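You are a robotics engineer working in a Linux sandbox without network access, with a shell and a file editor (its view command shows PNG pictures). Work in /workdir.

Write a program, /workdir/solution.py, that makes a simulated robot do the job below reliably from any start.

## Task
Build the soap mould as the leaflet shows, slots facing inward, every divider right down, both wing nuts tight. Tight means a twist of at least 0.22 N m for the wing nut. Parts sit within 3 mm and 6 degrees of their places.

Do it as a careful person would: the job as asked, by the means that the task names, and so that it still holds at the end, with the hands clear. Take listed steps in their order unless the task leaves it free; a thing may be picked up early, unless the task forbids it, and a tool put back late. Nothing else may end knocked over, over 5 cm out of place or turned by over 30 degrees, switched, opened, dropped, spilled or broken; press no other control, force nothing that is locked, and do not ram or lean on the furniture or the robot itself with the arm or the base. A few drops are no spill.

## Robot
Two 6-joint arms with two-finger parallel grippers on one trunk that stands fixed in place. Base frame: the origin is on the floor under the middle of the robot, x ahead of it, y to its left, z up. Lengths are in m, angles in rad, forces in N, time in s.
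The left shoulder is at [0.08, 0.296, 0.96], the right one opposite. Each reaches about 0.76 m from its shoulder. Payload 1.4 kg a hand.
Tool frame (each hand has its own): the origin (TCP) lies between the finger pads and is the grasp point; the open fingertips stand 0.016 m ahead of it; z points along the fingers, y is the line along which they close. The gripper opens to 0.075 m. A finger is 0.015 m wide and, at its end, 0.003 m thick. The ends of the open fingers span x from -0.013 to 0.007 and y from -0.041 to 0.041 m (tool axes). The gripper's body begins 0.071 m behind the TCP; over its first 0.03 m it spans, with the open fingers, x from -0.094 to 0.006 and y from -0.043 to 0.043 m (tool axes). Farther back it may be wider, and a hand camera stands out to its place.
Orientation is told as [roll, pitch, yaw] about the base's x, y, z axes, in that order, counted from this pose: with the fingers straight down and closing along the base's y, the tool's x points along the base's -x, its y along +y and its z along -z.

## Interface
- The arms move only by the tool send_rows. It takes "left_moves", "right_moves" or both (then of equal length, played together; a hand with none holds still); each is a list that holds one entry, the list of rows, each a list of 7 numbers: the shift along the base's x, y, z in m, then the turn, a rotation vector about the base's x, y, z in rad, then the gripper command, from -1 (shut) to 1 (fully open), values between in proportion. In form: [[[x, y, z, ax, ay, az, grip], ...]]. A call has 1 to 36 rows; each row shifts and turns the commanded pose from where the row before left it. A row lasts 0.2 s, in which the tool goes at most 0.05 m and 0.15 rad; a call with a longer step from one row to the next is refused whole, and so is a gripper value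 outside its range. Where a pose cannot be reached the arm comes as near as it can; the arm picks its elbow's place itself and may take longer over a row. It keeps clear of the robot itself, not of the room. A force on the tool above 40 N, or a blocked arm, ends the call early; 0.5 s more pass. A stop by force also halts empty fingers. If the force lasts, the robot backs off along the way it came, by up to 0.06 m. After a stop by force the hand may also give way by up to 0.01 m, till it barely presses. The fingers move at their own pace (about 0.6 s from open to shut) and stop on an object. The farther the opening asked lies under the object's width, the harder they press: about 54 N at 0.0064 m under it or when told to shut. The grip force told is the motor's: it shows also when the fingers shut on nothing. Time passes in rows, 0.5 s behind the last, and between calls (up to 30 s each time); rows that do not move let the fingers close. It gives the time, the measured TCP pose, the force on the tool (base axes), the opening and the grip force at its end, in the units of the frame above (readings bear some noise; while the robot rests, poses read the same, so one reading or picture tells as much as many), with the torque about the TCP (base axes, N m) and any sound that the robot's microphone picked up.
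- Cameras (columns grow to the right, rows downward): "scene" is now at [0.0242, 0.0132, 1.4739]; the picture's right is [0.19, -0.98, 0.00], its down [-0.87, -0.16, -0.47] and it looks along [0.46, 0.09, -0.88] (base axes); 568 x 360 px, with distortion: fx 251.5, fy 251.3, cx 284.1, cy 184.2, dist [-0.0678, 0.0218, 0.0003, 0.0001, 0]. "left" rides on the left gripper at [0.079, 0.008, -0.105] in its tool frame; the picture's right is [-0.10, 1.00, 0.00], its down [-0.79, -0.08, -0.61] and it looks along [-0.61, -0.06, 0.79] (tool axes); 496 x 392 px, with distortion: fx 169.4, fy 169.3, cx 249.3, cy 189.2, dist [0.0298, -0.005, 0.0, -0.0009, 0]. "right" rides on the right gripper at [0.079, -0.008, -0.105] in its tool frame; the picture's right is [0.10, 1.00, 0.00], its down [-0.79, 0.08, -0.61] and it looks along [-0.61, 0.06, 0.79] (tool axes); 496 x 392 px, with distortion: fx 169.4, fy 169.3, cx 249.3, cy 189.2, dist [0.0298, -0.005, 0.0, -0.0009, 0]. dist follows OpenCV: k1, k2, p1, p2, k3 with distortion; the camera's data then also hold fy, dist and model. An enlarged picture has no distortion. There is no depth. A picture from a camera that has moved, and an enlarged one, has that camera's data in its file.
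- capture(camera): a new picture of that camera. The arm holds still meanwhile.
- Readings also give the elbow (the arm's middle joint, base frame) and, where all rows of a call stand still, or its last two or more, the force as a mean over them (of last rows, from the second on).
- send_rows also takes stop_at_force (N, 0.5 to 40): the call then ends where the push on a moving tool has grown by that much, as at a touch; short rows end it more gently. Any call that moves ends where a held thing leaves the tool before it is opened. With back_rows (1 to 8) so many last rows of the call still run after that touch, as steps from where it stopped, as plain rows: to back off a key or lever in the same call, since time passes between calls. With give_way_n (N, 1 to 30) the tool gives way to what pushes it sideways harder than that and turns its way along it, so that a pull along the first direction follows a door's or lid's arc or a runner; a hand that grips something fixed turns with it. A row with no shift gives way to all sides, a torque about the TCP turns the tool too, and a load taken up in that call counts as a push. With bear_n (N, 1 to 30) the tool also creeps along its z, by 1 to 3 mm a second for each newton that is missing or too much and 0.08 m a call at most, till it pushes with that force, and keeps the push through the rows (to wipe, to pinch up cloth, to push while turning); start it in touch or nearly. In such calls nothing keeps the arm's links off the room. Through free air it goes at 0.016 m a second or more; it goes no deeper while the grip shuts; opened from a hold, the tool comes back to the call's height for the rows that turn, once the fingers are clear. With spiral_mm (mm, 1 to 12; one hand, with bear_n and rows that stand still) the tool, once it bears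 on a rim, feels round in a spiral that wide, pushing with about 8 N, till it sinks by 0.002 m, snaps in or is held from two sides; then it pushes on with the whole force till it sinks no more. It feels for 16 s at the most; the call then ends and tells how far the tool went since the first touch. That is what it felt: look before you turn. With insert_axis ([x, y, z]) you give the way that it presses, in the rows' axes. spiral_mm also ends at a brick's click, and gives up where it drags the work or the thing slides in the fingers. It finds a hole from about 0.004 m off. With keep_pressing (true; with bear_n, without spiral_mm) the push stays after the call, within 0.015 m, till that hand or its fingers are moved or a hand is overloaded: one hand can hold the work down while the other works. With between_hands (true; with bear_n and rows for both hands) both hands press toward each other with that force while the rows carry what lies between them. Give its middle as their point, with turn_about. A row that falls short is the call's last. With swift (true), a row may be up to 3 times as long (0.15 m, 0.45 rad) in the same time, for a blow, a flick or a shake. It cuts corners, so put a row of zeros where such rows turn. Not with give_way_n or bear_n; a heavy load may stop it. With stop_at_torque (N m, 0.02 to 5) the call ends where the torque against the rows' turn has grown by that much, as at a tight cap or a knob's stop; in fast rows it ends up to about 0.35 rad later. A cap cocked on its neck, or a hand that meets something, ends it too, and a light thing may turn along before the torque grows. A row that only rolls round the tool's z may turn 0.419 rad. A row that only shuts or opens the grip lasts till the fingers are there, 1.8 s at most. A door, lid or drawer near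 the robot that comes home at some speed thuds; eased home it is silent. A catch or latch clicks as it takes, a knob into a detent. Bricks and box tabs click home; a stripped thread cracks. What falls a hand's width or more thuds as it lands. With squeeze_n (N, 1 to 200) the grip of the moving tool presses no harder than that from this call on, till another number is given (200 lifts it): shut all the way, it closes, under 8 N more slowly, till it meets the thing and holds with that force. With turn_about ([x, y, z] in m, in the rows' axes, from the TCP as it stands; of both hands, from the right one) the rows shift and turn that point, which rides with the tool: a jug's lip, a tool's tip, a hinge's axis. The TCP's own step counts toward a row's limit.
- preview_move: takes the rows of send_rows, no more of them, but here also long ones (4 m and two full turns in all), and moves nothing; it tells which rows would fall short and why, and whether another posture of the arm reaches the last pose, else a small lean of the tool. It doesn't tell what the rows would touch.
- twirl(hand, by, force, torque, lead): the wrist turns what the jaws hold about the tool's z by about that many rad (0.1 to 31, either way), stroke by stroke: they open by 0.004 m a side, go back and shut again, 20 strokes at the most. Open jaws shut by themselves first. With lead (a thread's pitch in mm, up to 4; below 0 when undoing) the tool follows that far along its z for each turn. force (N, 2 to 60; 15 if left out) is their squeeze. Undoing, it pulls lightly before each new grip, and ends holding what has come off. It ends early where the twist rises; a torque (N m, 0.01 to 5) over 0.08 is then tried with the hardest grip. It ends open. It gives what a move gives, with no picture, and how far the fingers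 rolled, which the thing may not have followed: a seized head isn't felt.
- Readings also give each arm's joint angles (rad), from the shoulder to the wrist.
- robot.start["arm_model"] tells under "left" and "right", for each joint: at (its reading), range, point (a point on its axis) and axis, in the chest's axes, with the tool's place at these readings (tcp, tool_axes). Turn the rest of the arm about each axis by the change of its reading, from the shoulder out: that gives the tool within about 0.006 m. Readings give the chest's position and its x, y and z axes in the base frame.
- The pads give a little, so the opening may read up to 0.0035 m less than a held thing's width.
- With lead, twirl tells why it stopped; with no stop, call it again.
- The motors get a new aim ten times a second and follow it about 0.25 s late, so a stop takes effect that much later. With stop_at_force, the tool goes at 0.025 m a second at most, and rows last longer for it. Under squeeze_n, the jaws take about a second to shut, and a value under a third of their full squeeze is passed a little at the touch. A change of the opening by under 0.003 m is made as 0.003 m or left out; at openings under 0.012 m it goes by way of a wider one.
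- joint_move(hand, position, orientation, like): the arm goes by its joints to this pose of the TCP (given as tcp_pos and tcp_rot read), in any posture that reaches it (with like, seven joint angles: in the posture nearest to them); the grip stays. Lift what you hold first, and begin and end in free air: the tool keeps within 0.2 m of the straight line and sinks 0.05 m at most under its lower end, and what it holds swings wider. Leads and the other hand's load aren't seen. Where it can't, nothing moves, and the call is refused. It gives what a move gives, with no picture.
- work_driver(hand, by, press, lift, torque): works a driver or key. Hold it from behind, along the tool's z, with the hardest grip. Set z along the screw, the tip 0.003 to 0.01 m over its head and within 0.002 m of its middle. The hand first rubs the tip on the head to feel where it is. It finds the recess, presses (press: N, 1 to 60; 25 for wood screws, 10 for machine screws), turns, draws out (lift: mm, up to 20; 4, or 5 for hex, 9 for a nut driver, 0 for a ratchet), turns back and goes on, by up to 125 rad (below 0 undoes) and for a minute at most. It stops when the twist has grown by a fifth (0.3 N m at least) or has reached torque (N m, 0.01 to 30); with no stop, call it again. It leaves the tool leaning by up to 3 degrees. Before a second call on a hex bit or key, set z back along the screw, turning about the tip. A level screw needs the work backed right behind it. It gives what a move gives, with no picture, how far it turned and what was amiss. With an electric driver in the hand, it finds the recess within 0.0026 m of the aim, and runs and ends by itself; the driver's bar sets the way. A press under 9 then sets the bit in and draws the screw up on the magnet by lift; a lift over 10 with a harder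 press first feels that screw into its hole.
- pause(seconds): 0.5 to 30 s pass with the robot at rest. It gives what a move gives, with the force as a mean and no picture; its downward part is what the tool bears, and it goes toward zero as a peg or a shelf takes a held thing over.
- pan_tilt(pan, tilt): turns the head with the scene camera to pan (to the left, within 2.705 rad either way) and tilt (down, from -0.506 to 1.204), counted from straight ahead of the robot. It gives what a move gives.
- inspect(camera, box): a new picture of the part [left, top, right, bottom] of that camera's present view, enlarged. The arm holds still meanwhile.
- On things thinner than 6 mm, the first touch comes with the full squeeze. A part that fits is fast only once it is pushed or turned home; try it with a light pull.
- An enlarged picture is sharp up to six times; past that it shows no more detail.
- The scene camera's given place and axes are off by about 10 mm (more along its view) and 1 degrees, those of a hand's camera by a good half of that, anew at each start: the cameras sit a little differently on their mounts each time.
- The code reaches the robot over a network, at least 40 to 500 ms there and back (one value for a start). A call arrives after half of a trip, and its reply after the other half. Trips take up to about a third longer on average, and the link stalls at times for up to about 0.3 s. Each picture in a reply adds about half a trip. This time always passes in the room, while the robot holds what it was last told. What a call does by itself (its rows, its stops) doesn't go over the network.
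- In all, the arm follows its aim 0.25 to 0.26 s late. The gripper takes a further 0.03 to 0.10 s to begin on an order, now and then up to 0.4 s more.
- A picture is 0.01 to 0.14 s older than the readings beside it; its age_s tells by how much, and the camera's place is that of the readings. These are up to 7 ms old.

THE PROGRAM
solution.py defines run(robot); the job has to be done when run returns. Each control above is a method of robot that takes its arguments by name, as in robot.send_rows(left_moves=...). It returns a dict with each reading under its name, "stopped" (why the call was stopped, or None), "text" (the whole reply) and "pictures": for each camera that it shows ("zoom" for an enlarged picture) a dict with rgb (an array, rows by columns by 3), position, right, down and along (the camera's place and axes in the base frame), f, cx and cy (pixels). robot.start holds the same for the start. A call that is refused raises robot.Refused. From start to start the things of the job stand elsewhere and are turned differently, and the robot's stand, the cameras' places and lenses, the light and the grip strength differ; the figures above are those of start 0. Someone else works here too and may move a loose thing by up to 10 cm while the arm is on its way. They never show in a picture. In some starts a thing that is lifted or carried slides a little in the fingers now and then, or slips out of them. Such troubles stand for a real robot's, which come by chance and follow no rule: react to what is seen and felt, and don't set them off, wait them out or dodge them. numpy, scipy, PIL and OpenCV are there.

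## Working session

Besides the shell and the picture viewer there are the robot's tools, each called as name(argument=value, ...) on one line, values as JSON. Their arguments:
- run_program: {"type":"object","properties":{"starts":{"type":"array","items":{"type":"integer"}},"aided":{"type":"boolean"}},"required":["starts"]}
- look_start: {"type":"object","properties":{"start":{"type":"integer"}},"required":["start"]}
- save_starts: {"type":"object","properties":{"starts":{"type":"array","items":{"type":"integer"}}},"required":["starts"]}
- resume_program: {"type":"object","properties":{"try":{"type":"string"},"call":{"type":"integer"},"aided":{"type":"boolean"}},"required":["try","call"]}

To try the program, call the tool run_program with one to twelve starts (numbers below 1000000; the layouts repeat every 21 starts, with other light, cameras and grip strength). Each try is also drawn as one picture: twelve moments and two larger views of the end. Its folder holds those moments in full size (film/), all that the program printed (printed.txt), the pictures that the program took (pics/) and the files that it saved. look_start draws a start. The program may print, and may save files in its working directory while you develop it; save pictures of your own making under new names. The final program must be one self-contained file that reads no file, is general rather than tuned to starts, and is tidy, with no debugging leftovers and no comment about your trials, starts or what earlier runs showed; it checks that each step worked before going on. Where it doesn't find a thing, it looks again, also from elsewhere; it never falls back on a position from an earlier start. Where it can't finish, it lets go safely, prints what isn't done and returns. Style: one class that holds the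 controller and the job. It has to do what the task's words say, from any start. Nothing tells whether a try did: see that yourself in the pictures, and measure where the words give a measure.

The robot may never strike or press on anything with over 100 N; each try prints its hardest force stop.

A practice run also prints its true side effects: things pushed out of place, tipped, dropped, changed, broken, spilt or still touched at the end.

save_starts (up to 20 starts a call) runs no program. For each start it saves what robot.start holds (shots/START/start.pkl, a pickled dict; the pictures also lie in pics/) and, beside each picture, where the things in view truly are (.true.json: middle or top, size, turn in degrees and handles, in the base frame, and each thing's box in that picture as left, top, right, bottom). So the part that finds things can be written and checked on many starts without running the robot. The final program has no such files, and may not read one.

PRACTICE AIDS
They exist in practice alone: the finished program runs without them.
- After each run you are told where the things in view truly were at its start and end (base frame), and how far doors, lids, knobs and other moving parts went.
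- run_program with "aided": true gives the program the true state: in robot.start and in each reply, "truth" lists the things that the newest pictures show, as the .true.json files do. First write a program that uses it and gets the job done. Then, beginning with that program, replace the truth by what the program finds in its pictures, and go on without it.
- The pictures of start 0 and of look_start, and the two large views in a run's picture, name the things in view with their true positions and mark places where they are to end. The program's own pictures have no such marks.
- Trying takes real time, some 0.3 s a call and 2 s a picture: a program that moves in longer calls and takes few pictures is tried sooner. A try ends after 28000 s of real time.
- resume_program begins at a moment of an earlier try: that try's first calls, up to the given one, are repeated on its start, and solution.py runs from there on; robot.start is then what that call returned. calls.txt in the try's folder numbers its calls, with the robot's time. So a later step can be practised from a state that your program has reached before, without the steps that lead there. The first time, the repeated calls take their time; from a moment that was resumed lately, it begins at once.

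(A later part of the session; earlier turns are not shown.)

```bash
cd /workdir && cat src/a_geom.py src/b_arm.py src/c_vision.py
```

```text
"""Builds the guest soap mould with two arms, guided by the hand cameras."""
from functools import lru_cache
from types import SimpleNamespace as Record

import cv2
import numpy as np
from numpy.linalg import inv, norm
from scipy.optimize import least_squares
from scipy.spatial import ConvexHull
from scipy.spatial.transform import Rotation

MM = 1e-3
DEG = np.pi / 180
TABLE = 0.74
UP = np.array([0.0, 0.0, 1.0])
FINGERS_DOWN = np.diag([-1.0, 1.0, -1.0])
GREEN, GREY, WHITE, LIGHT, DARK, GOLD, PURPLE = (1 << bit for bit in range(7))


# ------------------------------------------------------------------ poses

def turn(vector):
    """Rotation matrix of a rotation vector, or of each of many."""
    vector = np.asarray(vector, float)
    return cv2.Rodrigues(vector)[0] if vector.ndim == 1 else Rotation.from_rotvec(vector).as_matrix()


def turn_of(matrix):
    """Rotation vector of a rotation matrix or a pose."""
    return Rotation.from_matrix(matrix[..., :3, :3]).as_rotvec()


def unit(v):
    return v / np.maximum(norm(v, axis=-1, keepdims=True), 1e-12)


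def pose(place=(0, 0, 0), axes=np.eye(3)):
    result = np.zeros(max(np.shape(place)[:-1], axes.shape[:-2]) + (4, 4))
    result[..., :3, :3], result[..., :3, 3], result[..., 3, 3] = axes, place, 1
    return result


def level(x, y, z, yaw=0.0):
    """Upright pose."""
    return pose((x, y, z), turn(UP * yaw))


def yaw_of(frame):
    return np.arctan2(frame[1, 0], frame[0, 0])


def wrap(angle, period=2 * np.pi):
    return (angle + period / 2) % period - period / 2


def apply(frame, points):
    return np.asarray(points) @ frame[:3, :3].T + frame[:3, 3]


def moved(frame, shift=(0, 0, 0), spin=(0, 0, 0)):
    """The pose shifted, and turned about its own origin, in the outer axes."""
    return pose(frame[:3, 3] + shift, turn(spin) @ frame[:3, :3])


def gap(start, end):
    """Shift and turn that lead from one pose to another, in the outer axes."""
    spin = turn_of(end[..., :3, :3] @ start[..., :3, :3].swapaxes(-1, -2))
    return np.concatenate([end[..., :3, 3] - start[..., :3, 3], spin], -1)


# ------------------------------------------------------------------ shapes

def box(x0, x1, y0, y1, z0, z1):
    return np.array([[x, y, z] for x in (x0, x1) for y in (y0, y1) for z in (z0, z1)], float)


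def rod(x, radius, z0, z1, sides=16):
    angles = np.arange(sides) * 2 * np.pi / sides
    radius *= (1 + 1 / np.cos(np.pi / sides)) / 2
    return np.array([[x + radius * np.cos(a), radius * np.sin(a), z] for a in angles for z in (z0, z1)])


def hull_planes(corners):
    planes = ConvexHull(corners).equations
    return planes[np.sort(np.unique(planes.round(6) + 0.0, axis=0, return_index=True)[1])]


def depth_in(planes, points):
    """How deep each point lies in a union of convex solids; negative outside."""
    heights = points @ planes[..., :3].reshape(-1, 3).T + planes[..., 3].ravel()
    return -heights.reshape(len(points), *planes.shape[:2]).max(2).min(1)


def make_shape(colour, solids, rings=(), metal=(), step=3.0):
    """A union of convex solids (corners in mm) with points sampled along its edges.

    rings are rims of holes as (z, radius, side); metal names the solids of no set colour.
    """
    faces = [hull_planes(corners) for corners in solids]
    most = max(map(len, faces))
    planes = np.array([np.vstack([f] + [f[:1]] * (most - len(f))) for f in faces])
    rows = []
    for index, (corners, face) in enumerate(zip(solids, faces)):
        touches = np.abs(corners @ face[:, :3].T + face[:, 3]) < 1e-3
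        for a, b in zip(*np.tril_indices(len(face), -1)):
            ends = np.flatnonzero(touches[:, a] & touches[:, b])
            if len(ends) > 1:
                first, run = corners[ends[0]], corners[ends[-1]] - corners[ends[0]]
                count = max(1, round(norm(run) / step))
                rows += [np.r_[first + t * run, unit(run), face[a, :3], face[b, :3], index, ends[0], ends[-1], t]
                         for t in (np.arange(count) + 0.5) / count]
    rows = np.array(rows)
    at, along, one, two, source = np.split(rows, [3, 6, 9, 12], 1)
    corner = (one * two).sum(1)
    filled = [depth_in(planes, at + 0.05 * way) > 0 for way in (one + two, one - two, two - one)]
    filled[1:] = [np.where(np.abs(corner) > 0.05, filled[0], f) for f in filled[1:]]
    convex = ~(filled[0] | filled[1] | filled[2])
    keep = convex | (filled[0] & (filled[1] != filled[2]))
    out = unit(np.where(convex[:, None], one + two, np.where(filled[1][:, None], two - one, one - two)))
    table = np.c_[at * MM, along, one, two, out, convex, corner > 0.8, np.isin(source[:, 0], metal)][keep]
    for z, radius, side in rings:
        for a in np.arange(16) * np.pi / 8:
            spoke = np.array([np.cos(a), np.sin(a), 0])
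            row = np.r_[(radius * spoke + z * UP) * MM, np.cross(UP, spoke), np.tile(side * UP, 3), 0, 0, 0]
            table = np.vstack([table, row])
    planes[..., 3] *= MM
    corners = np.vstack(solids) * MM
    return Record(colour=colour, planes=planes, solids=[s * MM for s in solids], source=source[keep],
                  corners=corners, low=corners.min(0), high=corners.max(0), middle=(corners.min(0) + corners.max(0)) / 2,
                  at=table[:, 0:3], along=table[:, 3:6], one=table[:, 6:9], two=table[:, 9:12], out=table[:, 12:15],
                  convex=table[:, 15] > 0, round=table[:, 16] > 0, metal=table[:, 17] > 0)


def crossed(shape, points, eye):
    """Which of the lines from the points to the eye pass through the shape (all in its frame)."""
    result = np.zeros(len(points), bool)
    run = eye - points
    run[np.abs(run) < 1e-12] = 1e-12
    a, b = (shape.low - points) / run, (shape.high - points) / run
    near = np.flatnonzero(np.minimum(a, b).max(1).clip(0) < np.maximum(a, b).min(1).clip(None, 1))
    if len(near):
        normals = shape.planes[..., :3].reshape(-1, 3).T
        size = (len(near), *shape.planes.shape[:2])
        height = (points[near] @ normals).reshape(size) + shape.planes[..., 3]
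        slope = (run[near] @ normals).reshape(size)
        slope[np.abs(slope) < 1e-12] = 1e-12
        cut = -height / slope
        enter, leave = np.where(slope < 0, cut, 0).max(2), np.where(slope > 0, cut, 1).min(2)
        result[near] = (enter.clip(0) < leave.clip(None, 1)).any(1)
    return result


def clearance(one, one_pose, two, two_pose, beyond=0.03):
    """About how far two shapes are apart, up to a bound; negative where they overlap."""
    result = beyond
    for solid, frame, other, place in ((one, one_pose, two, two_pose), (two, two_pose, one, one_pose)):
        points = apply(inv(frame) @ place, other.at)
        points = points[((points > solid.low - result) & (points < solid.high + result)).all(1)]
        if len(points):
            result = min(result, -depth_in(solid.planes, points).max())
    return result


# ------------------------------------------------------------------ arms

JOINT_AXES = np.eye(3)[[2, 1, 1, 1, 2, 0]]
STRAIGHT = np.array([0, 0, np.pi / 2, 0, np.pi / 2, 0])
REAL_JOINTS = [0, 1, 3, 4, 5, 6]


def make_chain(model, chest):
    """An arm's links in the posture with a level forearm, from which all joint angles are counted here."""
    now, ranges, points, axes = (np.array(model[key], float)[REAL_JOINTS] for key in ("at", "range", "point", "axis"))
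    points, axes, carry = points + chest, unit(axes), np.eye(4)
    for k in range(6):
        points[k], axes[k] = apply(carry, points[k]), carry[:3, :3] @ axes[k]
        carry = pose(points[k], turn(axes[k] * (STRAIGHT[k] - now[k]))) @ pose(-points[k]) @ carry
    sign = np.sign((axes * JOINT_AXES).sum(1))
    points[:, 1], points[4:, 0], points[4:, 2] = points[0, 1], points[4, 0], points[3, 2]
    tcp = apply(carry, np.array(model["tcp"]) + chest)
    tool = pose((tcp[0], points[0, 1], tcp[2]), (carry[:3, :3] @ np.array(model["tool_axes"]).T).round())
    limits = np.sort((ranges - STRAIGHT[:, None]) * sign[:, None], 1)
    return Record(points=points, tool=tool, limits=limits)


def forward(chain, angles):
    """The tool's pose for one or many postures."""
    result = chain.tool
    for k in range(5, -1, -1):
        spin = turn(np.multiply.outer(angles[..., k], JOINT_AXES[k]))
        result = pose(chain.points[k] - spin @ chain.points[k], spin) @ result
    return result


def inverse(chain, tools):
    """Joint angles for one or many tool poses, and how far they stay from the arm's limits (rad)."""
    root, shoulder, elbow, wrist, centre = chain.points[:5]
    axes = tools[..., :3, :3] @ chain.tool[:3, :3].T
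    reach = tools[..., :3, 3] - axes @ (chain.tool[:3, 3] - centre)
    x, y = reach[..., 0] - root[0], reach[..., 1] - root[1]
    swing = np.arctan2(y, x)
    cos, sin = np.cos(swing)[..., None], np.sin(swing)[..., None]
    ahead, aside = cos * axes[..., 0, :] + sin * axes[..., 1, :], cos * axes[..., 1, :] - sin * axes[..., 0, :]
    pitch = np.arctan2(-axes[..., 2, 0], ahead[..., 0])
    pitch = np.where(pitch < -np.pi / 2, pitch + 2 * np.pi, pitch)
    bend, roll = np.arcsin(aside[..., 0].clip(-1, 1)), np.arctan2(-aside[..., 2], aside[..., 1])
    upper, lower = (complex(*link[[0, 2]]) for link in (elbow - shoulder, wrist - elbow))
    span = (np.hypot(x, y) + root[0] - shoulder[0] + 1j * (reach[..., 2] - shoulder[2])
            - (centre[0] - wrist[0]) * np.exp(-1j * pitch))
    fold = (np.abs(span) ** 2 - abs(upper) ** 2 - abs(lower) ** 2) / (2 * abs(upper) * abs(lower))
    third = np.arccos(fold.clip(-1, 1)) + np.angle(lower / upper)
    second = np.angle((upper + lower * np.exp(-1j * third)) / span)
    angles = np.stack([swing, second, third, pitch - second - third, bend, roll], -1)
    room = np.minimum(angles - chain.limits[:, 0], chain.limits[:, 1] - angles).min(-1)
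    return angles, np.minimum(room, 3 * (0.99 - np.abs(fold)))


def spaced(chain, postures, shift, spin):
    """Postures along a path through the given ones, at most a shift and a spin apart, closer at its ends."""
    fine = np.vstack([postures[:1]] + [np.linspace(a, b, 2 + int(np.abs(b - a).max() / 0.03))[1:]
                                       for a, b in zip(postures, postures[1:])])
    tools = forward(chain, fine)
    steps = gap(tools[:-1], tools[1:])
    clock = np.r_[0, np.maximum(norm(steps[:, :3], axis=1) / shift, norm(steps[:, 3:], axis=1) / spin).cumsum()]
    pace = np.ones(int(np.ceil(clock[-1])) + 1)
    pace[[0, -1]] = 0.5
    ticks = pace.cumsum() * clock[-1] / pace.sum()
    return np.array([np.interp(ticks, clock, column) for column in fine.T]).T


# ------------------------------------------------------------------ pictures

def classify(image):
    """Flags for each pixel the colours it may have. The green table top sets the white balance."""
    image = cv2.GaussianBlur(image, (0, 0), 0.6) + 2
    r, g, b = np.moveaxis(image, 2, 0)
    table = (r < 0.89 * g) & (b < 0.88 * g) & (g > 40)
    if table.mean() > 0.03:
        r, b = r * 0.78 / np.median(r[table] / g[table]), b * 0.795 / np.median(b[table] / g[table])
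    top = np.maximum(np.maximum(r, g), b)
    rich = 1 - np.minimum(np.minimum(r, g), b) / top
    bright = top / (np.median(g[table]) if table.mean() > 0.03 else np.median(top))
    hue = np.arctan2(g - b, r - g) / DEG
    green = (hue > 112) & (rich > 0.14)
    grey = (rich < 0.27) & (bright < 0.7) & ~(green & (hue > 122))
    flags = {GREEN: green,
             GREY: cv2.morphologyEx(grey.astype(np.uint8), cv2.MORPH_OPEN, np.ones((5, 5))),
             WHITE: (rich < 0.17) & (bright > 0.7) & ~green | (image.min(2) > 215),
             LIGHT: (hue > 47) & (hue < 90) & (rich > 0.2) & (rich < 0.64) & (bright > 0.5),
             DARK: (hue > 10) & (hue < 49) & (rich > 0.17),
             GOLD: (hue > 47) & (hue < 105) & (rich > 0.57),
             PURPLE: (hue > -100) & (hue < -5) & (rich > 0.12)}
    return sum(mask.astype(np.uint8) * np.uint8(colour) for colour, mask in flags.items())


def make_view(picture):
    """An undistorted and labelled picture with its pinhole data."""
    rgb, f, centre = picture["rgb"], picture["f"], np.array([picture["cx"], picture["cy"]], float)
    if "dist" in picture:
        lens = np.array([[f, 0, centre[0]], [0, picture["fy"], centre[1]], [0, 0, 1]])
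        ideal = np.array([[f, 0, centre[0]], [0, f, centre[1]], [0, 0, 1]])
        maps = cv2.initUndistortRectifyMap(lens, np.array(picture["dist"], float), None, ideal,
                                           rgb.shape[1::-1], cv2.CV_32FC1)
        rgb = cv2.remap(rgb, *maps, cv2.INTER_LINEAR, borderMode=cv2.BORDER_REPLICATE)
    image = cv2.GaussianBlur(rgb.astype(np.float32), (0, 0), 0.7)
    axes = Rotation.from_matrix(np.array([picture[k] for k in ("right", "down", "along")]).T).as_matrix()
    return Record(image=image, labels=classify(image), f=f, centre=centre, size=np.array(rgb.shape[1::-1]),
                  stated=pose(picture["position"], axes))


def project(view, points):
    return view.f * points[..., :2] / points[..., 2:].clip(1e-4) + view.centre


def read_pixels(image, pixels):
    """Interpolated values of a picture at any array of pixel places."""
    flat = pixels.astype(np.float32).reshape(len(pixels), -1, 2)
    mode = cv2.INTER_NEAREST if image.dtype == np.uint8 else cv2.INTER_LINEAR
    values = cv2.remap(image, flat[..., 0], flat[..., 1], mode, borderMode=cv2.BORDER_REPLICATE)
    return values.reshape(pixels.shape[:-1] + image.shape[2:])


def edges_in_sight(shape, frame, scene):
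    """The edge points of a shape that the camera sees, and which of them border on another colour.

    frame is the shape's pose and scene a list of (shape, pose), all in the camera's frame.
    """
    eye = inv(frame)[:3, 3]
    sight = unit(eye - shape.at)
    one, two = (shape.one * sight).sum(1), (shape.two * sight).sum(1)
    rim = (one * two < 0) & shape.convex
    seen = np.where(shape.round, rim, (np.maximum(one, two) > 0.02) | ~shape.convex)
    index = np.flatnonzero(seen & (np.abs((shape.along * sight).sum(1)) < 0.97))
    points = apply(frame, shape.at[index] + 0.15 * MM * shape.out[index])
    across = unit(np.cross(shape.along[index], sight[index]))
    across *= np.where((across * shape.out[index]).sum(1) < 0, -1, 1)[:, None]
    beyond = 3 * apply(frame, shape.at[index] + 1.0 * MM * across)
    hidden, outline = np.zeros(len(index), bool), rim[index] & ~shape.metal[index]
    for other, place in scene:
        back = inv(place)
        hidden |= crossed(other, apply(back, points), back[:3, 3])
        if other.colour == shape.colour:
            outline[outline] = ~crossed(other, apply(back, beyond[outline]), back[:3, 3])
    return index[~hidden], across[~hidden], outline[~hidden]


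def search_edges(view, shape, frame, sight, reach):
    """Looks across each edge point, up to reach pixels each way, for steps of the right colours."""
    index, across, outline = sight
    points = apply(frame, shape.at[index])
    pixels = project(view, points)
    ok = (points[:, 2] > 0.02) & (pixels > 4).all(1) & (pixels < view.size - 5).all(1) & (outline | (reach <= 4))
    if not ok.any():
        return None
    index, across, outline, points, pixels = index[ok], across[ok], outline[ok], points[ok], pixels[ok]
    along = unit(project(view, points + 0.1 * MM * shape.along[index] @ frame[:3, :3].T) - pixels)
    normal = along[:, ::-1] * (-1, 1)
    outward = project(view, points + 0.1 * MM * across @ frame[:3, :3].T) - pixels
    normal *= np.sign((normal * outward).sum(1))[:, None]
    steps = np.arange(-reach - 3, reach + 4)
    line = pixels[:, None] + steps[:, None] * normal[:, None]
    profile = sum(read_pixels(view.image, line + k * along[:, None]) for k in (-1.5, 0, 1.5)) / 3
    shade = profile.mean(2, keepdims=True)
    profile += (profile - shade) * 200 / (shade + 20)
    labels = read_pixels(view.labels, line)
    slope = norm(profile[:, 2:] - profile[:, :-2], axis=2)
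    before, here, after = slope[:, 1:-3], slope[:, 2:-2], slope[:, 3:-1]
    own = labels & (GOLD | LIGHT | WHITE if shape.colour == GOLD else shape.colour) > 0
    grey = (labels & GREY > 0) & ~own
    inner, outer = own[:, :-6] | own[:, 1:-5], own[:, 6:]
    covered = grey[:, :-6] | grey[:, 6:]
    right = np.where(outline[:, None], inner & ~outer, inner | outer) & ~covered | shape.metal[index, None]
    weight = np.where((here > before) & (here >= after) & (here > 6) & right, (here / 30).clip(0, 1), 0)
    fine = (0.5 * (before - after) / (before - 2 * here + after).clip(None, -1e-6)).clip(-0.5, 0.5)
    return Record(view=view, index=index, normal=normal, weight=weight, counts=outline & ~covered[:, reach],
                  found=steps[3:-3] + fine + (pixels * normal).sum(1)[:, None])


def fit(views, camera, doubt, bodies, covers=(), reaches=(12, 8, 6, 4, 3, 2, 2)):
    """Moves the camera and the bodies until their edges lie on those of the pictures.

    doubt is the covariance of the camera's pose. A body has a shape, a pose, and a slack for each shift and
    turn in its own axes; a held one is posed in the camera's frame, as are the covers, which only hide things.
    Each body is given its match (the share of its outline that was found) and the support (how many points).
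    """
    start, rest = camera, [body.pose for body in bodies]
    prior = np.diag(np.concatenate([np.zeros(6)] + [1 / np.square(body.slack) for body in bodies]))
    prior[:6, :6] = inv(doubt)

    def frame_of(body):
        return body.pose if body.held else inv(camera) @ body.pose

    for reach in reaches:
        scene = [(body.shape, frame_of(body)) for body in bodies]
        searches = []
        for k, (shape, frame) in enumerate(scene):
            sight = edges_in_sight(shape, frame, scene + list(covers))
            searches += [(k, s) for view in views if (s := search_edges(view, shape, frame, sight, reach))]
        for _ in range(3):
            drift = np.concatenate([gap(start, camera)] +
                                   [gap(np.eye(4), inv(r) @ body.pose) for r, body in zip(rest, bodies)])
            matrix, pull = prior.copy(), -prior @ drift
            tally = np.zeros((len(bodies), 3))
            for k, s in searches:
                body, frame, rows = bodies[k], frame_of(bodies[k]), np.arange(len(s.index))
                local = body.shape.at[s.index]
                points = apply(frame, local)
                scale = s.view.f / points[:, 2].clip(0.01)
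                noise = np.hypot(max(0.7, reach / 2.5), 0.15 * MM * scale)
                misses = s.found - (project(s.view, points) * s.normal).sum(1)[:, None]
                weights = s.weight * np.exp(-0.5 * (misses / noise[:, None]) ** 2)
                best = weights.argmax(1)
                s.miss, s.trust = misses[rows, best], weights[rows, best]
                good = (s.weight[rows, best] > 0) & (np.abs(s.miss) < 1.5 * noise)
                tally[k] += (good & s.counts).sum(), s.counts.sum(), good.sum()
                push = np.c_[s.normal, -(s.normal * points[:, :2]).sum(1) * scale / s.view.f] * scale[:, None]
                outer, inner = push @ camera[:3, :3].T, push @ frame[:3, :3]
                s.slopes = np.c_[-outer, -np.cross(points @ camera[:3, :3].T, outer), inner, np.cross(local, inner)]
                s.slopes[:, :6] *= not body.held
                slots = np.r_[0:6, 6 + 6 * k:12 + 6 * k]
                weighted = s.slopes.T * (s.trust / (2 * noise) ** 2)
                matrix[np.ix_(slots, slots)] += weighted @ s.slopes
                pull[slots] += weighted @ s.miss
            step = np.linalg.solve(matrix, pull).reshape(-1, 6)
            camera = moved(camera, step[0, :3], step[0, 3:])
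            for body, change in zip(bodies, step[1:]):
                body.pose = body.pose @ pose(change[:3], turn(change[3:]))
    for body, (found, wanted, support) in zip(bodies, tally):
        body.match, body.support = found / max(wanted, 1), support
    return Record(camera=camera, doubt=inv(matrix), searches=searches)


def silhouette(view, shape, frame, shrink=1):
    """Mask of the pixels that a shape covers, in the picture reduced by a factor."""
    mask = np.zeros(-(-view.size[::-1] // shrink), np.uint8)
    for corners in shape.solids:
        points = apply(frame, corners)
        if points[:, 2].min() > 0.01:
            pixels = (project(view, points) / shrink).clip(-5000, 5000)
            cv2.fillConvexPoly(mask, cv2.convexHull((8 * pixels).round().astype(np.int32)), 1, shift=3)
    return mask
```

```bash
cd /workdir && cat src/d_parts.py src/d_plan.py
```

```text
# ------------------------------------------------------------------ the hand and the parts (sizes in mm)

BOTH = (1, -1)


@lru_cache(None)
def jaws(opening):
    """The two fingers, in the tool's frame."""
    cuts = ((16, -4.7, 2.8, 0), (-1, -22.6, 5.6, 0.8), (-15, -31, 8.8, 0.8), (-28, -39.6, 14.6, 0.8), (-60, -90, 24, 0.8))
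    return make_shape(GREY, [np.array([[x, way * (opening / 2 + y), z] for z, slant, thick, inner in pair
                                       for x, y in ((7, inner), (7, thick), (slant, inner), (slant, inner + 2))])
                             for way in BOTH for pair in zip(cuts, cuts[1:])], step=2.0)


WRIST = make_shape(GREY, [box(-94, 6, -52, 52, -101, -68), rod(-44, 36, -240, -101, 8),
                          box(62, 98, -26, 26, -124, -88), box(6, 80, -14, 14, -130, -100)], step=8.0)

BASE = make_shape(DARK, [rod(110 * way, 3.85, 18, 88) for way in BOTH] +
                  [box(-135, 135, -75, 75, 0, 10.5), box(-135, 135, -46.5, 46.5, 10.5, 18)] +
                  [box(-135, 135, 59.5 * way, 75 * way, 10.5, 18) for way in BOTH] +
                  [box(122.7 * end, 135 * end, 46.5 * way, 59.5 * way, 10.5, 18) for end in BOTH for way in BOTH],
                  metal=(0, 1))

SIDE = make_shape(LIGHT, [box(-122, 122, -6, 2, 0, 48), box(-122, 122, 2, 6, 0, 8)] +
                  [box(a * way, b * way, 2, 6, 8, 48) for a, b in ((2.5, 44.5), (49.5, 86), (97, 122)) for way in BOTH])
END = make_shape(LIGHT, [box(-50, 50, -5, 1, 0, 40)] + [box(2.5 * way, 50 * way, 1, 5, 0, 40) for way in BOTH])
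SPINE = make_shape(WHITE, [box(-90, 90, -2, 2, 0, 18)] +
                   [box(a * way, b * way, -2, 2, 18, 36) for a, b in ((2.5, 42), (47, 90)) for way in BOTH])
CROSS = make_shape(PURPLE, [box(-50, 50, -2, 2, 18, 40), box(-15, 15, -2, 2, 40, 54)] +
                   [box(2.5 * way, 50 * way, -2, 2, 0, 18) for way in BOTH], step=2.0)
BAR = make_shape(DARK, [box(-68, 68, -9, 9, 6, 16)] + [box(60 * way, 68 * way, -9, 9, 0, 6) for way in BOTH],
                 rings=[(16, 4.6, 1), (6, 4.6, -1)], step=2.0)
WING = ((7, 1.5), (12, 4), (19, 13), (18.5, 19), (13, 19.5), (6, 9))
NUT = make_shape(GOLD, [rod(0, 7.5, 0, 10)] + [np.array([[x * way, y, z] for x, z in WING for y in (-1.5, 1.5)])
                                               for way in BOTH], rings=[(10, 4, 1), (0, 4, -1)], step=1.2)
BLOCK = make_shape(LIGHT, [box(-35, 35, -61, 61, 0, 6)] +
                   [box(-35, 35, max(y - 14.5, -61), min(y + 14.5, 61), 6, 14) for y in (-68, -34, 0, 34, 68)])
LEAFLET = make_shape(WHITE, [np.array([[x, y, z] for x in (-210, 210) for y, z in ((-97, 0), (97, 0), (0, 270), (50, 270))])],
                     step=10.0)
BASE.name, SIDE.name, END.name, SPINE.name = "base", "long side", "short end", "long divider"
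CROSS.name, BAR.name, NUT.name, BLOCK.name = "cross divider", "clamp bar", "wing nut", "divider block"


def resting(shape, quarter):
    """The pose of a shape that lies on the origin, rolled by so many quarter turns about its length."""
    frame = pose(axes=turn([quarter * np.pi / 2, 0, 0]))
    corners = apply(frame, [shape.low, shape.high])
    return moved(frame, (*-corners.mean(0)[:2], -corners[:, 2].min()))


for kind, quarters in ((BASE, [0]), (BLOCK, [0]), (SIDE, [0, 1, 3]), (END, [0, 1, 3]), (SPINE, [1]), (CROSS, [1]),
                       (BAR, [0, 1, 2]), (NUT, [1, 0])):
    kind.rests = [resting(kind, quarter) for quarter in quarters]
RACK = [(BLOCK, np.eye(4)), (SPINE, level(0, 0.051, 0.006))] + [(CROSS, level(0, y, 0.006)) for y in (0.017, -0.017, -0.051)]


# ------------------------------------------------------------------ finding things on the table

CELL = 2 * MM
CORNER = np.array([0.1, -0.7])
CELLS = (700, 420)
LAYER, LAYERS = 4 * MM, 18
STEADY = np.diag([2 * MM] * 3 + [0.3 * DEG] * 3) ** 2
ROUGH = np.diag([20 * MM] * 3 + [3.5 * DEG] * 3) ** 2


def from_above(view, camera, image, height):
    """A picture of a view laid on a level plane over the table; rows run along x and columns along y."""
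    plane = inv(camera)[:3] @ [[0, CELL, CORNER[0]], [CELL, 0, CORNER[1]], [0, 0, TABLE + height], [0, 0, 1]]
    lens = np.array([[view.f, 0, view.centre[0]], [0, view.f, view.centre[1]], [0, 0, 1]])
    laid = cv2.warpPerspective(image, lens @ plane, CELLS, flags=cv2.INTER_NEAREST | cv2.WARP_INVERSE_MAP)
    depth = np.add.outer(plane[2, 1] * np.arange(CELLS[1]), plane[2, 0] * np.arange(CELLS[0]) + plane[2, 2])
    return laid * (depth > 0.02)


def disc(diameter):
    size = 2 * round(diameter / CELL / 2) + 1
    return cv2.getStructuringElement(cv2.MORPH_ELLIPSE, (size, size))


def patches(mask):
    """The connected patches of a map, the largest first: their cells' places, and the rectangle round them."""
    count, labels, stats, _ = cv2.connectedComponentsWithStats(mask.astype(np.uint8))
    for index in 1 + np.argsort(-stats[1:, cv2.CC_STAT_AREA]):
        points = np.argwhere(labels == index) * CELL + CORNER
        centre, (length, width), angle = cv2.minAreaRect(points.astype(np.float32))
        yield Record(points=points, centre=centre, length=max(length, width) + CELL, width=min(length, width) + CELL,
                     yaw=angle * DEG + (np.pi / 2 if width > length else 0))


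def spot_base(view, camera):
    """The base as a body posed in the camera's frame, or None."""
    labels = from_above(view, camera, view.labels, 14 * MM)
    wood = cv2.morphologyEx((labels & DARK > 0).astype(np.uint8), cv2.MORPH_CLOSE, disc(8 * MM))
    for patch in patches(cv2.morphologyEx(wood, cv2.MORPH_OPEN, disc(0.05))):
        if 0.2 < patch.length < 0.36 and 0.09 < patch.width < 0.22:
            body = Record(shape=BASE, pose=inv(camera) @ level(*patch.centre, TABLE, patch.yaw), held=True,
                          slack=np.repeat([0.02, 0.06], 3))
            fit([view], np.eye(4), ROUGH, [body], reaches=(36, 24, 16, 10, 6, 4, 3, 2))
            if body.match > 0.8 and body.support > 300:
                return body
    return None


def cells_of(points):
    """Row and column in the map of each point."""
    return tuple(((points[..., :2] - CORNER) / CELL).round().astype(int).clip(0, np.array(CELLS[::-1]) - 1).T)


def footprint(points, margin=0.0):
    """The map's cells that lie under the hull of some points, or within a margin of it."""
    mask = np.zeros(CELLS[::-1], np.uint8)
    rows, columns = cells_of(points)
    cv2.fillConvexPoly(mask, cv2.convexHull(np.c_[columns, rows].astype(np.int32)), 1)
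    return cv2.dilate(mask, disc(2 * margin)) > 0


def carve(shots, known):
    """For each colour, how sure it is that a place over the table has it: a stack of maps, one for each LAYER.

    shots are (view, camera) pairs; what they show of the known things is left out.
    """
    colours = (GREEN, WHITE, LIGHT, DARK, GOLD, PURPLE)
    votes = np.zeros((len(colours), LAYERS, *CELLS[::-1]), np.float32)
    for view, camera in shots:
        masks = {colour: view.labels & colour for colour in colours}
        masks[GREEN] = cv2.erode(masks[GREEN], np.ones((3, 3)))
        masks[LIGHT] = cv2.morphologyEx(masks[LIGHT], cv2.MORPH_OPEN, np.ones((3, 3)))
        masks[GOLD] = cv2.dilate(masks[GOLD], np.ones((3, 3)))
        labels = sum(masks.values())
        for thing in known:
            hidden = cv2.dilate(silhouette(view, thing.shape, inv(camera) @ thing.pose), np.ones((5, 5)))
            labels[hidden > 0] &= ~np.uint8(thing.shape.colour)
        away = np.indices(CELLS[::-1]).T * CELL + CORNER - camera[:2, 3]
        weight = ((np.square(away).sum(2).T + (camera[2, 3] - TABLE) ** 2) ** -2).astype(np.float32, order="C")
        for layer in range(LAYERS):
            laid = from_above(view, camera, labels, layer * LAYER)
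            for count, colour in zip(votes[:, layer], colours):
                cv2.accumulate(weight, count, laid & colour)
    seen = votes.sum(0) + 1e-6
    shares = {colour: count / (0.7 * count + 0.3 * seen + 3 * votes[0]) for colour, count in zip(colours, votes)}
    return shares | {GREEN: votes[0] / seen}


def search(shares, members, allowed, yaws=np.arange(90) * 4 * DEG):
    """The place on the table where a group of (shape, pose) fills the carved colours best, and its score."""
    probes = []
    for shape, frame in members:
        chosen = np.flatnonzero(shape.convex & ~shape.round & ~shape.metal & (shape.at[:, 2] < 0.06))
        chosen = chosen[np.linspace(0, len(chosen) - 1, 60 // len(members) + 10).astype(int)]
        for reach, worth in ((-1.5 * MM, 1), (7 * MM, -1)):
            probes.append((shares[shape.colour], apply(frame, shape.at[chosen] + reach * shape.out[chosen]),
                           worth / len(chosen) / len(members)))

    def scores(cells, yaw):
        total = 0
        for share, points, worth in probes:
            offsets = (points @ turn(UP * yaw).T / (CELL, CELL, LAYER)).round().astype(int)
            index = offsets[:, 2].clip(0, LAYERS - 1) * share[0].size + offsets[:, 0] * CELLS[0] + offsets[:, 1]
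            total += worth * share.take(np.add.outer(cells @ (CELLS[0], 1), index), mode="clip").sum(1)
        return total

    def best(cells, angles):
        table = np.array([scores(cells, yaw) for yaw in angles])
        row, column = np.unravel_index(table.argmax(), table.shape)
        return table.max(), cells[column], angles[row]

    cells = 2 * np.argwhere(allowed[::2, ::2])
    if not len(cells):
        return 0, np.eye(4)
    _, cell, yaw = best(cells, yaws)
    score, cell, yaw = best(cell + np.argwhere(np.ones((7, 7))) - 3, yaw + np.arange(-6, 7) * DEG)
    return score, level(*(cell * CELL + CORNER), TABLE, yaw)


def map_table(shots):
    """The cells of the table top, and the leaflet's pose."""
    shares = carve(shots, [])
    green = cv2.morphologyEx((shares[GREEN][0] > 0.6).astype(np.uint8), cv2.MORPH_OPEN, disc(0.02))
    top = footprint(next(patches(green)).points)
    behind = (shares[GREEN][0] < 0.3) & (CORNER[0] + CELL * np.arange(CELLS[1]) > 0.65)[:, None]
    behind[::4] = behind[:, ::4] = False
    return top, search(shares, [(LEAFLET, np.eye(4))], top & behind, np.arange(-120, -59, 4) * DEG)[1]


def locate(shots, allowed, known, wanted):
    """Gives each wanted group of parts its likeliest place on the table, and other guesses there.

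    A group is a list of parts that keep their places to each other. Returns the groups that were not found.
    """
    known, missing, last = list(known), [], None
    for group in wanted:
        first = group[0]
        if first.shape is not last:
            shares, last = carve(shots, known), first.shape
        free = allowed & ~np.any([footprint(apply(k.pose, k.shape.corners), 4 * MM) for k in known], 0)
        layouts = [[(part.shape, rest @ inv(first.pose) @ part.pose) for part in group] for rest in first.shape.rests]

        def guess(members, cells):
            shape, frame = members[-1]
            layer = 2 if first.shape is BASE else round(apply(frame, shape.middle)[2] / LAYER)
            score, place = search(shares, members, cells & (shares[shape.colour][layer] > 0.35))
            return score + 0.1 * (members is layouts[0]), place @ members[0][1]

        score, place = max((guess(members, free) for members in layouts), key=lambda entry: entry[0])
        if score < 0.22:
            missing.append(group)
            continue
        near = free & footprint(apply(place, first.shape.middle)[None], 0.04)
        others = [guess(members, near) for members in layouts] if len(group) == 1 else [(score, place)]
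        change = place @ inv(first.pose)
        for part in group:
            part.pose = change @ part.pose
        first.guesses = [frame for value, frame in others if value > 0.12]
        DEBUG('located', first.shape.name, np.array([v for v, _ in others]), place[:3, 3] * 1e3, round(yaw_of(place) / DEG))
        known += group
    return missing
```

```bash
cd /workdir && cat src/e_core.py x/dbg.py x/e3.py build.py lib.py
```

```text
# ------------------------------------------------------------------ the job

SHIVER = np.array([0.5, 1.1, -0.8, 0.7, -0.65, -0.7]) * DEG
FOLDED = np.array([0, -0.2, 0.3, 1.35, 0, 0])
STRETCHED = np.array([0, 0.45, -0.45, 1.35, 0, 0])
FIXED = np.full(6, 1e-5)


class Setback(Exception):
    """A step did not work out."""


class MouldBuilder:
    """Controls both arms and builds the mould."""

    def __init__(self, robot):
        self.robot = robot
        self.parts = []
        self.arms = [self.make_arm(side) for side in ("left", "right")]
        self.note(robot.start)

    # -------------------------------------------------------------- moving

    def make_arm(self, side):
        start = self.robot.start
        chain = make_chain(start["arm_model"][side], np.array(start["chest position"]))
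        tool = self.read_pose(start, side)
        angles = inverse(chain, tool)[0]
        outward = np.sign(chain.points[0, 1]) * np.eye(6)[0]
        return Record(side=side, outward=outward, chain=chain, angles=angles, aim=angles, sag=np.zeros(6), offsets=np.zeros(6),
                      fix=np.eye(4), opening=0.075, load=None,
                      mount=inv(tool) @ make_view(start["pictures"][side]).stated)

    @staticmethod
    def read_pose(reply, side):
        axes = Rotation.from_euler("xyz", reply[side + "_tcp_rot"]).as_matrix() @ FINGERS_DOWN
        return pose(reply[side + "_tcp_pos"], axes)

    def note(self, reply):
        """Takes in the readings of a reply."""
        self.reply = reply
        for arm in self.arms:
            arm.angles = inverse(arm.chain, self.read_pose(reply, arm.side))[0]
            arm.width = reply[arm.side + "_gripper_width"]
            arm.force, arm.torque = (np.array(reply[arm.side + key]) for key in ("_ft_force", "_torque"))

    @staticmethod
    def posture(arm):
        """The joint angles as they truly are."""
        return arm.angles + arm.offsets

    def tool(self, arm):
        return arm.fix @ forward(arm.chain, self.posture(arm))

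    @staticmethod
    def solve(arm, tools):
        return inverse(arm.chain, inv(arm.fix) @ tools)

    def send(self, arm, aims, **options):
        """Sends one row for each commanded posture. Returns why the robot stopped early, if it did."""
        for first in range(0, len(aims), 36):
            batch = np.vstack([arm.aim, aims[first:first + 36]])
            tools = forward(arm.chain, batch)
            rows = np.c_[gap(tools[:-1], tools[1:]), np.full(len(batch) - 1, arm.opening / 0.0375 - 1)]
            self.note(self.robot.send_rows(**{arm.side + "_moves": [rows.tolist()]}, **options))
            stopped = self.reply["stopped"]
            arm.aim = arm.angles if stopped else batch[-1]
            if stopped:
                return stopped
        return None

    def glide(self, arm, postures, pace=1.0, shiver=0.0, **options):
        """Moves through true postures. A shiver, which dies away at the end, keeps the joints from sticking."""
        pace = min(pace, 0.6) if shiver else pace
        path = spaced(arm.chain, np.vstack([arm.aim + arm.offsets - arm.sag, postures]), 0.04 * pace, 0.12 * pace)
        if shiver:
            path = np.vstack([path, [path[-1]] * 4])
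            left = np.arange(len(path))[::-1]
            path += np.outer((-1) ** left * (left / 4).clip(0, 1), shiver * SHIVER)
        return self.send(arm, path - arm.offsets + arm.sag, **options)

    def slide(self, arm, *goals, **options):
        """Moves the tool along straight lines through the given poses."""
        tools = [arm.fix @ forward(arm.chain, arm.aim + arm.offsets - arm.sag)]
        for goal in goals:
            start, step = tools[-1], gap(tools[-1], goal)
            count = 1 + int(max(norm(step[:3]) / 0.015, norm(step[3:]) / 0.1))
            tools += [moved(start, *np.split(step * (k + 1) / count, 2)) for k in range(count)]
        return self.glide(arm, self.solve(arm, np.array(tools[1:]))[0], **options)

    def settle(self, arm, goal, within=1.2 * MM, tries=3, pace=0.4):
        """Moves to a pose in free air and corrects until the tool is there; what a joint lacks is its sag."""
        for _ in range(tries):
            self.slide(arm, goal, pace=pace, shiver=1)
            miss = gap(self.tool(arm), goal)
            arm.sag = (arm.sag + 0.5 * (self.solve(arm, goal)[0] - self.posture(arm))).clip(-3 * DEG, 3 * DEG)
            if norm(miss[:3]) < within and norm(miss[3:]) < within / 0.15:
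                break

    def grip(self, arm, opening, **options):
        arm.opening = opening
        self.send(arm, arm.aim[None], **options)

    # -------------------------------------------------------------- looking

    def camera(self, arm):
        return self.tool(arm) @ arm.mount

    def picture(self, arm, points=None, rim=12):
        """A view through the hand's camera, enlarged to the given points (camera's frame) if there are any."""
        if points is None:
            return make_view(self.robot.capture(camera=arm.side)["pictures"][arm.side])
        whole = self.robot.start["pictures"][arm.side]
        size = np.array(whole["rgb"].shape[1::-1])
        pixels = project(Record(f=whole["f"], centre=(whole["cx"], whole["cy"])), points).clip(0, size)
        half = size / 2 * ((np.ptp(pixels, axis=0) + 2 * rim) / size).max().clip(1 / 6, 1)
        middle = ((pixels.min(0) + pixels.max(0)) / 2).clip(half, size - half)
        corners = np.r_[middle - half, middle + half].round().astype(int).tolist()
        return make_view(self.robot.inspect(camera=arm.side, box=corners)["pictures"]["zoom"])

    def vantages(self, arm, point, distance, heading, slant=0.0):
        """Postures that have a point in the free part of the picture, the nearest to the wishes first."""
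        radial = np.arctan2(*(point - arm.chain.points[0])[1::-1])
        turns, slants, ranges = (a.ravel() for a in np.meshgrid(np.arange(-8, 9) * 15 * DEG, np.arange(8) * 9 * DEG,
                                                                distance * np.array([1, 1.25, 1.6])))
        facing = turn(np.outer(radial + turns, UP))
        axes = facing @ turn(np.outer(16 * DEG - slants, (0, 1, 0))) @ FINGERS_DOWN
        sight = facing @ np.c_[np.sin(slants), 0 * slants, -np.cos(slants)][..., None]
        tools = pose(point - ranges[:, None] * sight[..., 0] - axes @ arm.mount[:3, 3], axes)
        postures, room = self.solve(arm, tools)
        cost = np.abs(wrap(radial + turns - heading)) + np.abs(slants - slant) + 2 * np.log(ranges / distance)
        order = np.argsort(cost)
        return postures[order[room[order] > 0.1]]

    def survey(self):
        """Looks over the whole table with both hands. Returns each view with its arm and joint readings."""
        shots = []
        for arm in self.arms:
            self.rest(arm)
        for arm in self.arms:
            for swing, posture in ((20, STRETCHED), (-15, STRETCHED), (-50, STRETCHED),
                                   (-60, FOLDED), (-20, FOLDED), (25, FOLDED)):
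                self.glide(arm, posture + swing * DEG * arm.outward)
                shots.append(Record(arm=arm, angles=arm.angles, view=self.picture(arm)))
        return shots

    def rest(self, arm):
        self.glide(arm, FOLDED + 25 * DEG * arm.outward)

    @staticmethod
    def camera_of(shot):
        return forward(shot.arm.chain, shot.angles + shot.arm.offsets) @ shot.arm.mount

    def sight_fingers(self, arm):
        """Measures where the camera sits on the hand. Returns that pose and the share of the fingers found."""
        fingers = Record(shape=jaws(round(arm.width / MM)), pose=inv(arm.mount), held=True,
                         slack=np.repeat([0.01, 0.007], 3))
        view = self.picture(arm, apply(fingers.pose, box(0, 0, -0.05, 0.05, -0.03, 0.03)))
        fit([view], np.eye(4), ROUGH, [fingers], reaches=(50, 35, 20, 12, 8, 6, 5))
        return inv(fingers.pose), fingers.match

    def calibrate(self, shots):
        """Finds the joints' offsets and the cameras' mounts from several views of the fingers and of the base."""
        found = [(body.match * body.support, self.camera_of(shot) @ body.pose) for shot in shots
                 if (body := spot_base(shot.view, self.camera_of(shot)))]
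        if not found:
            raise Setback("the base is not in sight")
        rough = max(found, key=lambda entry: entry[0])[1]
        sightings = []
        for arm in self.arms:
            mounts, radial = [], np.arctan2(*(rough[:3, 3] - arm.chain.points[0])[1::-1])
            for aside, distance, slant in ((0, 0.36, 40), (50, 0.27, 0), (25, 0.36, 0), (0, 0.27, 0),
                                           (-25, 0.27, 40), (-50, 0.27, 0)):
                self.glide(arm, self.vantages(arm, rough[:3, 3], distance, radial + aside * DEG, slant * DEG)[0],
                           shiver=1)
                if sum(match > 0.85 for _, match in mounts) < 2:
                    mounts.append(self.sight_fingers(arm))
                view = self.picture(arm)
                body = spot_base(view, self.camera(arm))
                if body:
                    close = self.picture(arm, apply(body.pose, BASE.at))
                    fit([close], np.eye(4), ROUGH, [body], reaches=(24, 16, 10, 6, 4, 3, 2, 2))
                    SHOW(close, [(BASE, body.pose)], f'{body.match:.2f}')
                if body and body.match > 0.75:
                    if np.dot((self.camera(arm) @ body.pose)[:3, 0], rough[:3, 0]) < 0:
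                        body.pose = body.pose @ level(0, 0, 0, np.pi)
                    sightings.append(Record(arm=arm, angles=arm.angles, base=body.pose))
                shots.append(Record(arm=arm, angles=arm.angles, view=view))
            best = max(match for _, match in mounts)
            changes = [gap(arm.mount, mount) for mount, match in mounts if match > 0.8 * best]
            arm.mount = moved(arm.mount, *np.split(np.median(changes, 0), 2))
            self.rest(arm)
        mounts = [arm.mount for arm in self.arms]

        def misfit(values):
            for arm, mount, (offsets, change) in zip(self.arms, mounts, values[3:].reshape(2, 2, 6)):
                arm.offsets, arm.mount = offsets, pose(change[:3], turn(change[3:])) @ mount
            base = level(*values[:2], TABLE, values[2])
            gaps = [gap(self.camera_of(s), base @ inv(s.base)) / np.repeat([1.2 * MM, 0.2 * DEG], 3) for s in sightings]
            return np.r_[np.ravel(gaps), values[3:] / np.tile(np.repeat([2 * DEG, 0.6 * MM, 0.3 * DEG], (6, 3, 3)), 2)]

        result = least_squares(misfit, np.r_[rough[:2, 3], yaw_of(rough), np.zeros(24)], loss="soft_l1")
        misfit(result.x)
        DEBUG('cal', len(sightings), result.x[:2] * 1e3, result.x[2] / DEG, result.fun[:-24].reshape(-1, 6).std(0),
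              result.x[3:].reshape(2, 12) * np.repeat([57.3, 1e3, 57.3], (6, 3, 3)))
        for arm in self.arms:
            arm.chain.limits = arm.chain.limits + arm.offsets[:, None]
        return level(*result.x[:2], TABLE, result.x[2])


import pickle,os,sys
np.set_printoptions(precision=2,suppress=True,linewidth=200)
DEBUG=print
_n=[0]
def _draw(v,scene,covers=(),sc=1,text=None):
    img=v.image.clip(0,255).astype(np.uint8)
    for S,T in scene:
        k,_,o=edges_in_sight(S,T,list(scene)+list(covers)); X=apply(T,S.at[k]); uv=project(v,X)
        for p,oo,z in zip(uv,o,X[:,2]):
            if abs(p).max()<5000 and z>0.01: cv2.circle(img,tuple(int(round(x*8)) for x in p),5,(255,0,0) if oo else (0,80,255),-1,cv2.LINE_AA,3)
    if text: cv2.putText(img,text,(3,14),0,0.5,(255,255,0),1,cv2.LINE_AA)
    return img
def SHOW(v,scene,text='',covers=()):
    os.makedirs('dbg',exist_ok=True); _n[0]+=1
    cv2.imwrite('dbg/%03d.jpg'%_n[0],_draw(v,scene,covers,text='%d %s'%(_n[0],text))[...,::-1],[cv2.IMWRITE_JPEG_QUALITY,92]); return _n[0]


import pickle,zlib
np.set_printoptions(precision=2,suppress=True,linewidth=200)
DEBUG=print
def run(robot):
    m=MouldBuilder(robot); shots=m.survey(); base=m.calibrate(shots)
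    t=[t for t in robot.start['truth']]
    import os; name=os.getcwd().split('start')[-1]
    pickle.dump(dict(base=base,shots=[dict(side=s.arm.side,camera=m.camera_of(s),image=s.view.image.round().clip(0,255).astype(np.uint8),f=s.view.f,centre=s.view.centre) for s in shots]),open(f'/workdir/data/s{name}.pkl','wb'))
import sys,glob
src=''.join(open(f).read() for f in sorted(glob.glob('/workdir/src/[a-y]_*.py')))
src+=open('/workdir/x/dbg.py').read()+open(sys.argv[1]).read() if len(sys.argv)>1 else open('/workdir/src/z_run.py').read()
open('/workdir/solution.py','w').write(src)
compile(src,'solution.py','exec')
import pickle,inspect,glob
for _f in sorted(glob.glob('/workdir/src/[a-d]_*.py')): exec(compile(open(_f).read(),_f,'exec'))
np.set_printoptions(precision=2,suppress=True,linewidth=200)
def white(rgb):
    m=np.median(rgb[300:390,200:300].reshape(-1,3).astype(float),0); return (m[1]/m).astype(np.float32)
def gains_of(st,side): return white(pickle.load(open(f'/workdir/shots/{st}/start.pkl','rb'))['pictures'][side]['rgb'])
def sheet(ims,out,cols=4,sc=1):
    if sc!=1: ims=[cv2.resize(i,None,fx=sc,fy=sc,interpolation=cv2.INTER_AREA) for i in ims]
    cols=min(cols,len(ims))
    h=max(i.shape[0] for i in ims);w=max(i.shape[1] for i in ims); W=np.zeros((h*((len(ims)+cols-1)//cols),w*cols,3),np.uint8)
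    for k,i in enumerate(ims): W[(k//cols)*h:(k//cols)*h+i.shape[0],(k%cols)*w:(k%cols)*w+i.shape[1]]=i
    cv2.imwrite(out,W[...,::-1])
COL=np.array([np.mean([c for b,c in enumerate([[0,130,0],[40,40,40],[255,255,255],[240,210,130],[150,60,20],[255,140,0],[150,0,255]]) if k>>b&1] or [[0,160,255]],0) for k in range(128)]).astype(np.uint8)
def draw(v,scene,covers=(),sc=1,text=None):
    img=cv2.resize(v.image.clip(0,255).astype(np.uint8),None,fx=sc,fy=sc,interpolation=cv2.INTER_CUBIC)
    for S,T in scene:
        k,_,o=edges_in_sight(S,T,list(scene)+list(covers)); X=apply(T,S.at[k]); uv=(project(v,X)+.5)*sc-.5
        for p,oo,z in zip(uv,o,X[:,2]):
            if abs(p).max()<5000 and z>0.01: cv2.circle(img,tuple(int(round(x*8)) for x in p),5,(255,0,0) if oo else (0,80,255),-1,cv2.LINE_AA,3)
    if text: cv2.putText(img,text,(3,12),0,0.45,(255,255,0),1,cv2.LINE_AA)
    return img
def body(shape,T,slack=(1e-5,)*6,held=False): return Record(shape=shape,pose=T,slack=np.array(slack),held=held)
WIDE=np.diag([.02]*3+[.06]*3)**2
def coarse(v,S,T,rng=0.13):
    m=np.where(v.labels&S.colour>0,1,np.where(v.labels&GREY>0,0,-1)).astype(np.float32)
    R=int(v.f*rng); best=None
    for a in np.radians([-6,-3,0,3,6]):
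        T1=moved(T,spin=unit(T[:3,3])*a)
        s=silhouette(v,S,T1).astype(np.float32); s=s-0.5*(cv2.dilate(s,np.ones((15,15)))-s)
        c=cv2.matchTemplate(cv2.copyMakeBorder(m,R,R,R,R,cv2.BORDER_CONSTANT,value=0),s,cv2.TM_CCORR)
        _,mx,_,loc=cv2.minMaxLoc(c)
        if best is None or mx>best[0]: best=(mx,T1,np.array(loc)-R)
    _,T1,d=best; c=np.clip(project(v,T1[:3,3]),0,v.size)
    a=unit(np.r_[(c-v.centre)/v.f,1]);b=unit(np.r_[(c+d-v.centre)/v.f,1])
    return pose(axes=turn(np.cross(a,b)))@T1
def bundle(model,names,sets,par={},iters=4,reaches=(3,2,2),step=2.0,slack=(.02,)*3+(.06,)*3):
    """sets: list of [views,T(cam frame),covers(list or fn)]; model returns dict for make_shape"""
    par={**{k:p.default for k,p in inspect.signature(model).parameters.items()},**par}
    for it in range(iters):
        S=make_shape(**model(**par),step=step)
        def pts(m):
            so=m['solids']; P=[so[int(s)][int(a)]*(1-t)+so[int(s)][int(b)]*t for s,a,b,t in S.source]; a=np.arange(16)*np.pi/8
            for z,r,_ in m.get('rings',()): P+=list(np.c_[r*np.cos(a),r*np.sin(a),z+0*a])
            return np.array(P)/1e3
        dP=[(pts(model(**{**par,n:par[n]+0.1}))-S.at)/0.1 for n in names]
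        A=np.eye(len(names))*0.5;B=np.zeros(len(names));rs=[]
        for st in sets:
            b=body(S,st[1],slack,True); res=fit(st[0],np.eye(4),WIDE,[b],st[2],reaches); st[1]=b.pose
            if not res.searches: continue
            J=np.vstack([np.c_[s.slopes[:,6:],np.array([(d[s.index]*s.slopes[:,6:9]).sum(1) for d in dP]).T] for _,s in res.searches])
            R=np.concatenate([s.miss for _,s in res.searches]);W=np.concatenate([s.trust for _,s in res.searches])
            H=(J.T*W)@J;g=(J.T*W)@R; H[:6,:6]+=np.diag(1/np.square(slack))
            G=np.linalg.solve(H[:6,:6],H[:6,6:]); A+=H[6:,6:]-H[6:,:6]@G; B+=g[6:]-G.T@g[:6]; rs.append((np.sqrt((W*R*R).sum()/max(W.sum(),1e-6)),b.match))
        x=np.linalg.solve(A,B)
        for n,d in zip(names,x): par[n]=round(float(par[n]+d),2)
    print({n:par[n] for n in names},np.sqrt(np.diag(inv(A))).round(2)); rs=np.array(rs); print('rms',np.median(rs[:,0]).round(2),'match',np.sort(rs[:,1])[:12])
    return par,make_shape(**model(**par))
import json
def loadpic(f):
    d=json.load(open(f[:-4]+'.json')); d['rgb']=cv2.imread(f)[...,::-1].copy(); return d
def lab(v): return Record(**{**vars(v),'image':COL[v.labels]})

def drawres(v,scene,res,sc=2):
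    img=cv2.resize(v.image.clip(0,255).astype(np.uint8),None,fx=sc,fy=sc,interpolation=cv2.INTER_CUBIC)
    for k,s in res.searches:
        if s.view is not v: continue
        S,T=scene[k]; uv=(project(v,apply(T,S.at[s.index]))+.5)*sc-.5
        for p,c,t in zip(uv,s.counts,s.trust): cv2.circle(img,tuple(int(round(x*8)) for x in p),6,((0,255,0) if t>.05 else (255,0,0)) if c else ((0,200,255) if t>.05 else (0,0,255)),-1,cv2.LINE_AA,3)
    return img

def loadshots(n):
    d=pickle.load(open(f'/workdir/data/s{n}.pkl','rb')); out=[]
    for s in d['shots']:
        im=s['image'].astype(np.float32); out.append(Record(side=s['side'],camera=s['camera'],view=Record(image=im,labels=classify(im),f=s['f'],centre=s['centre'],size=np.array(im.shape[1::-1]))))
    return d['base'],out
```

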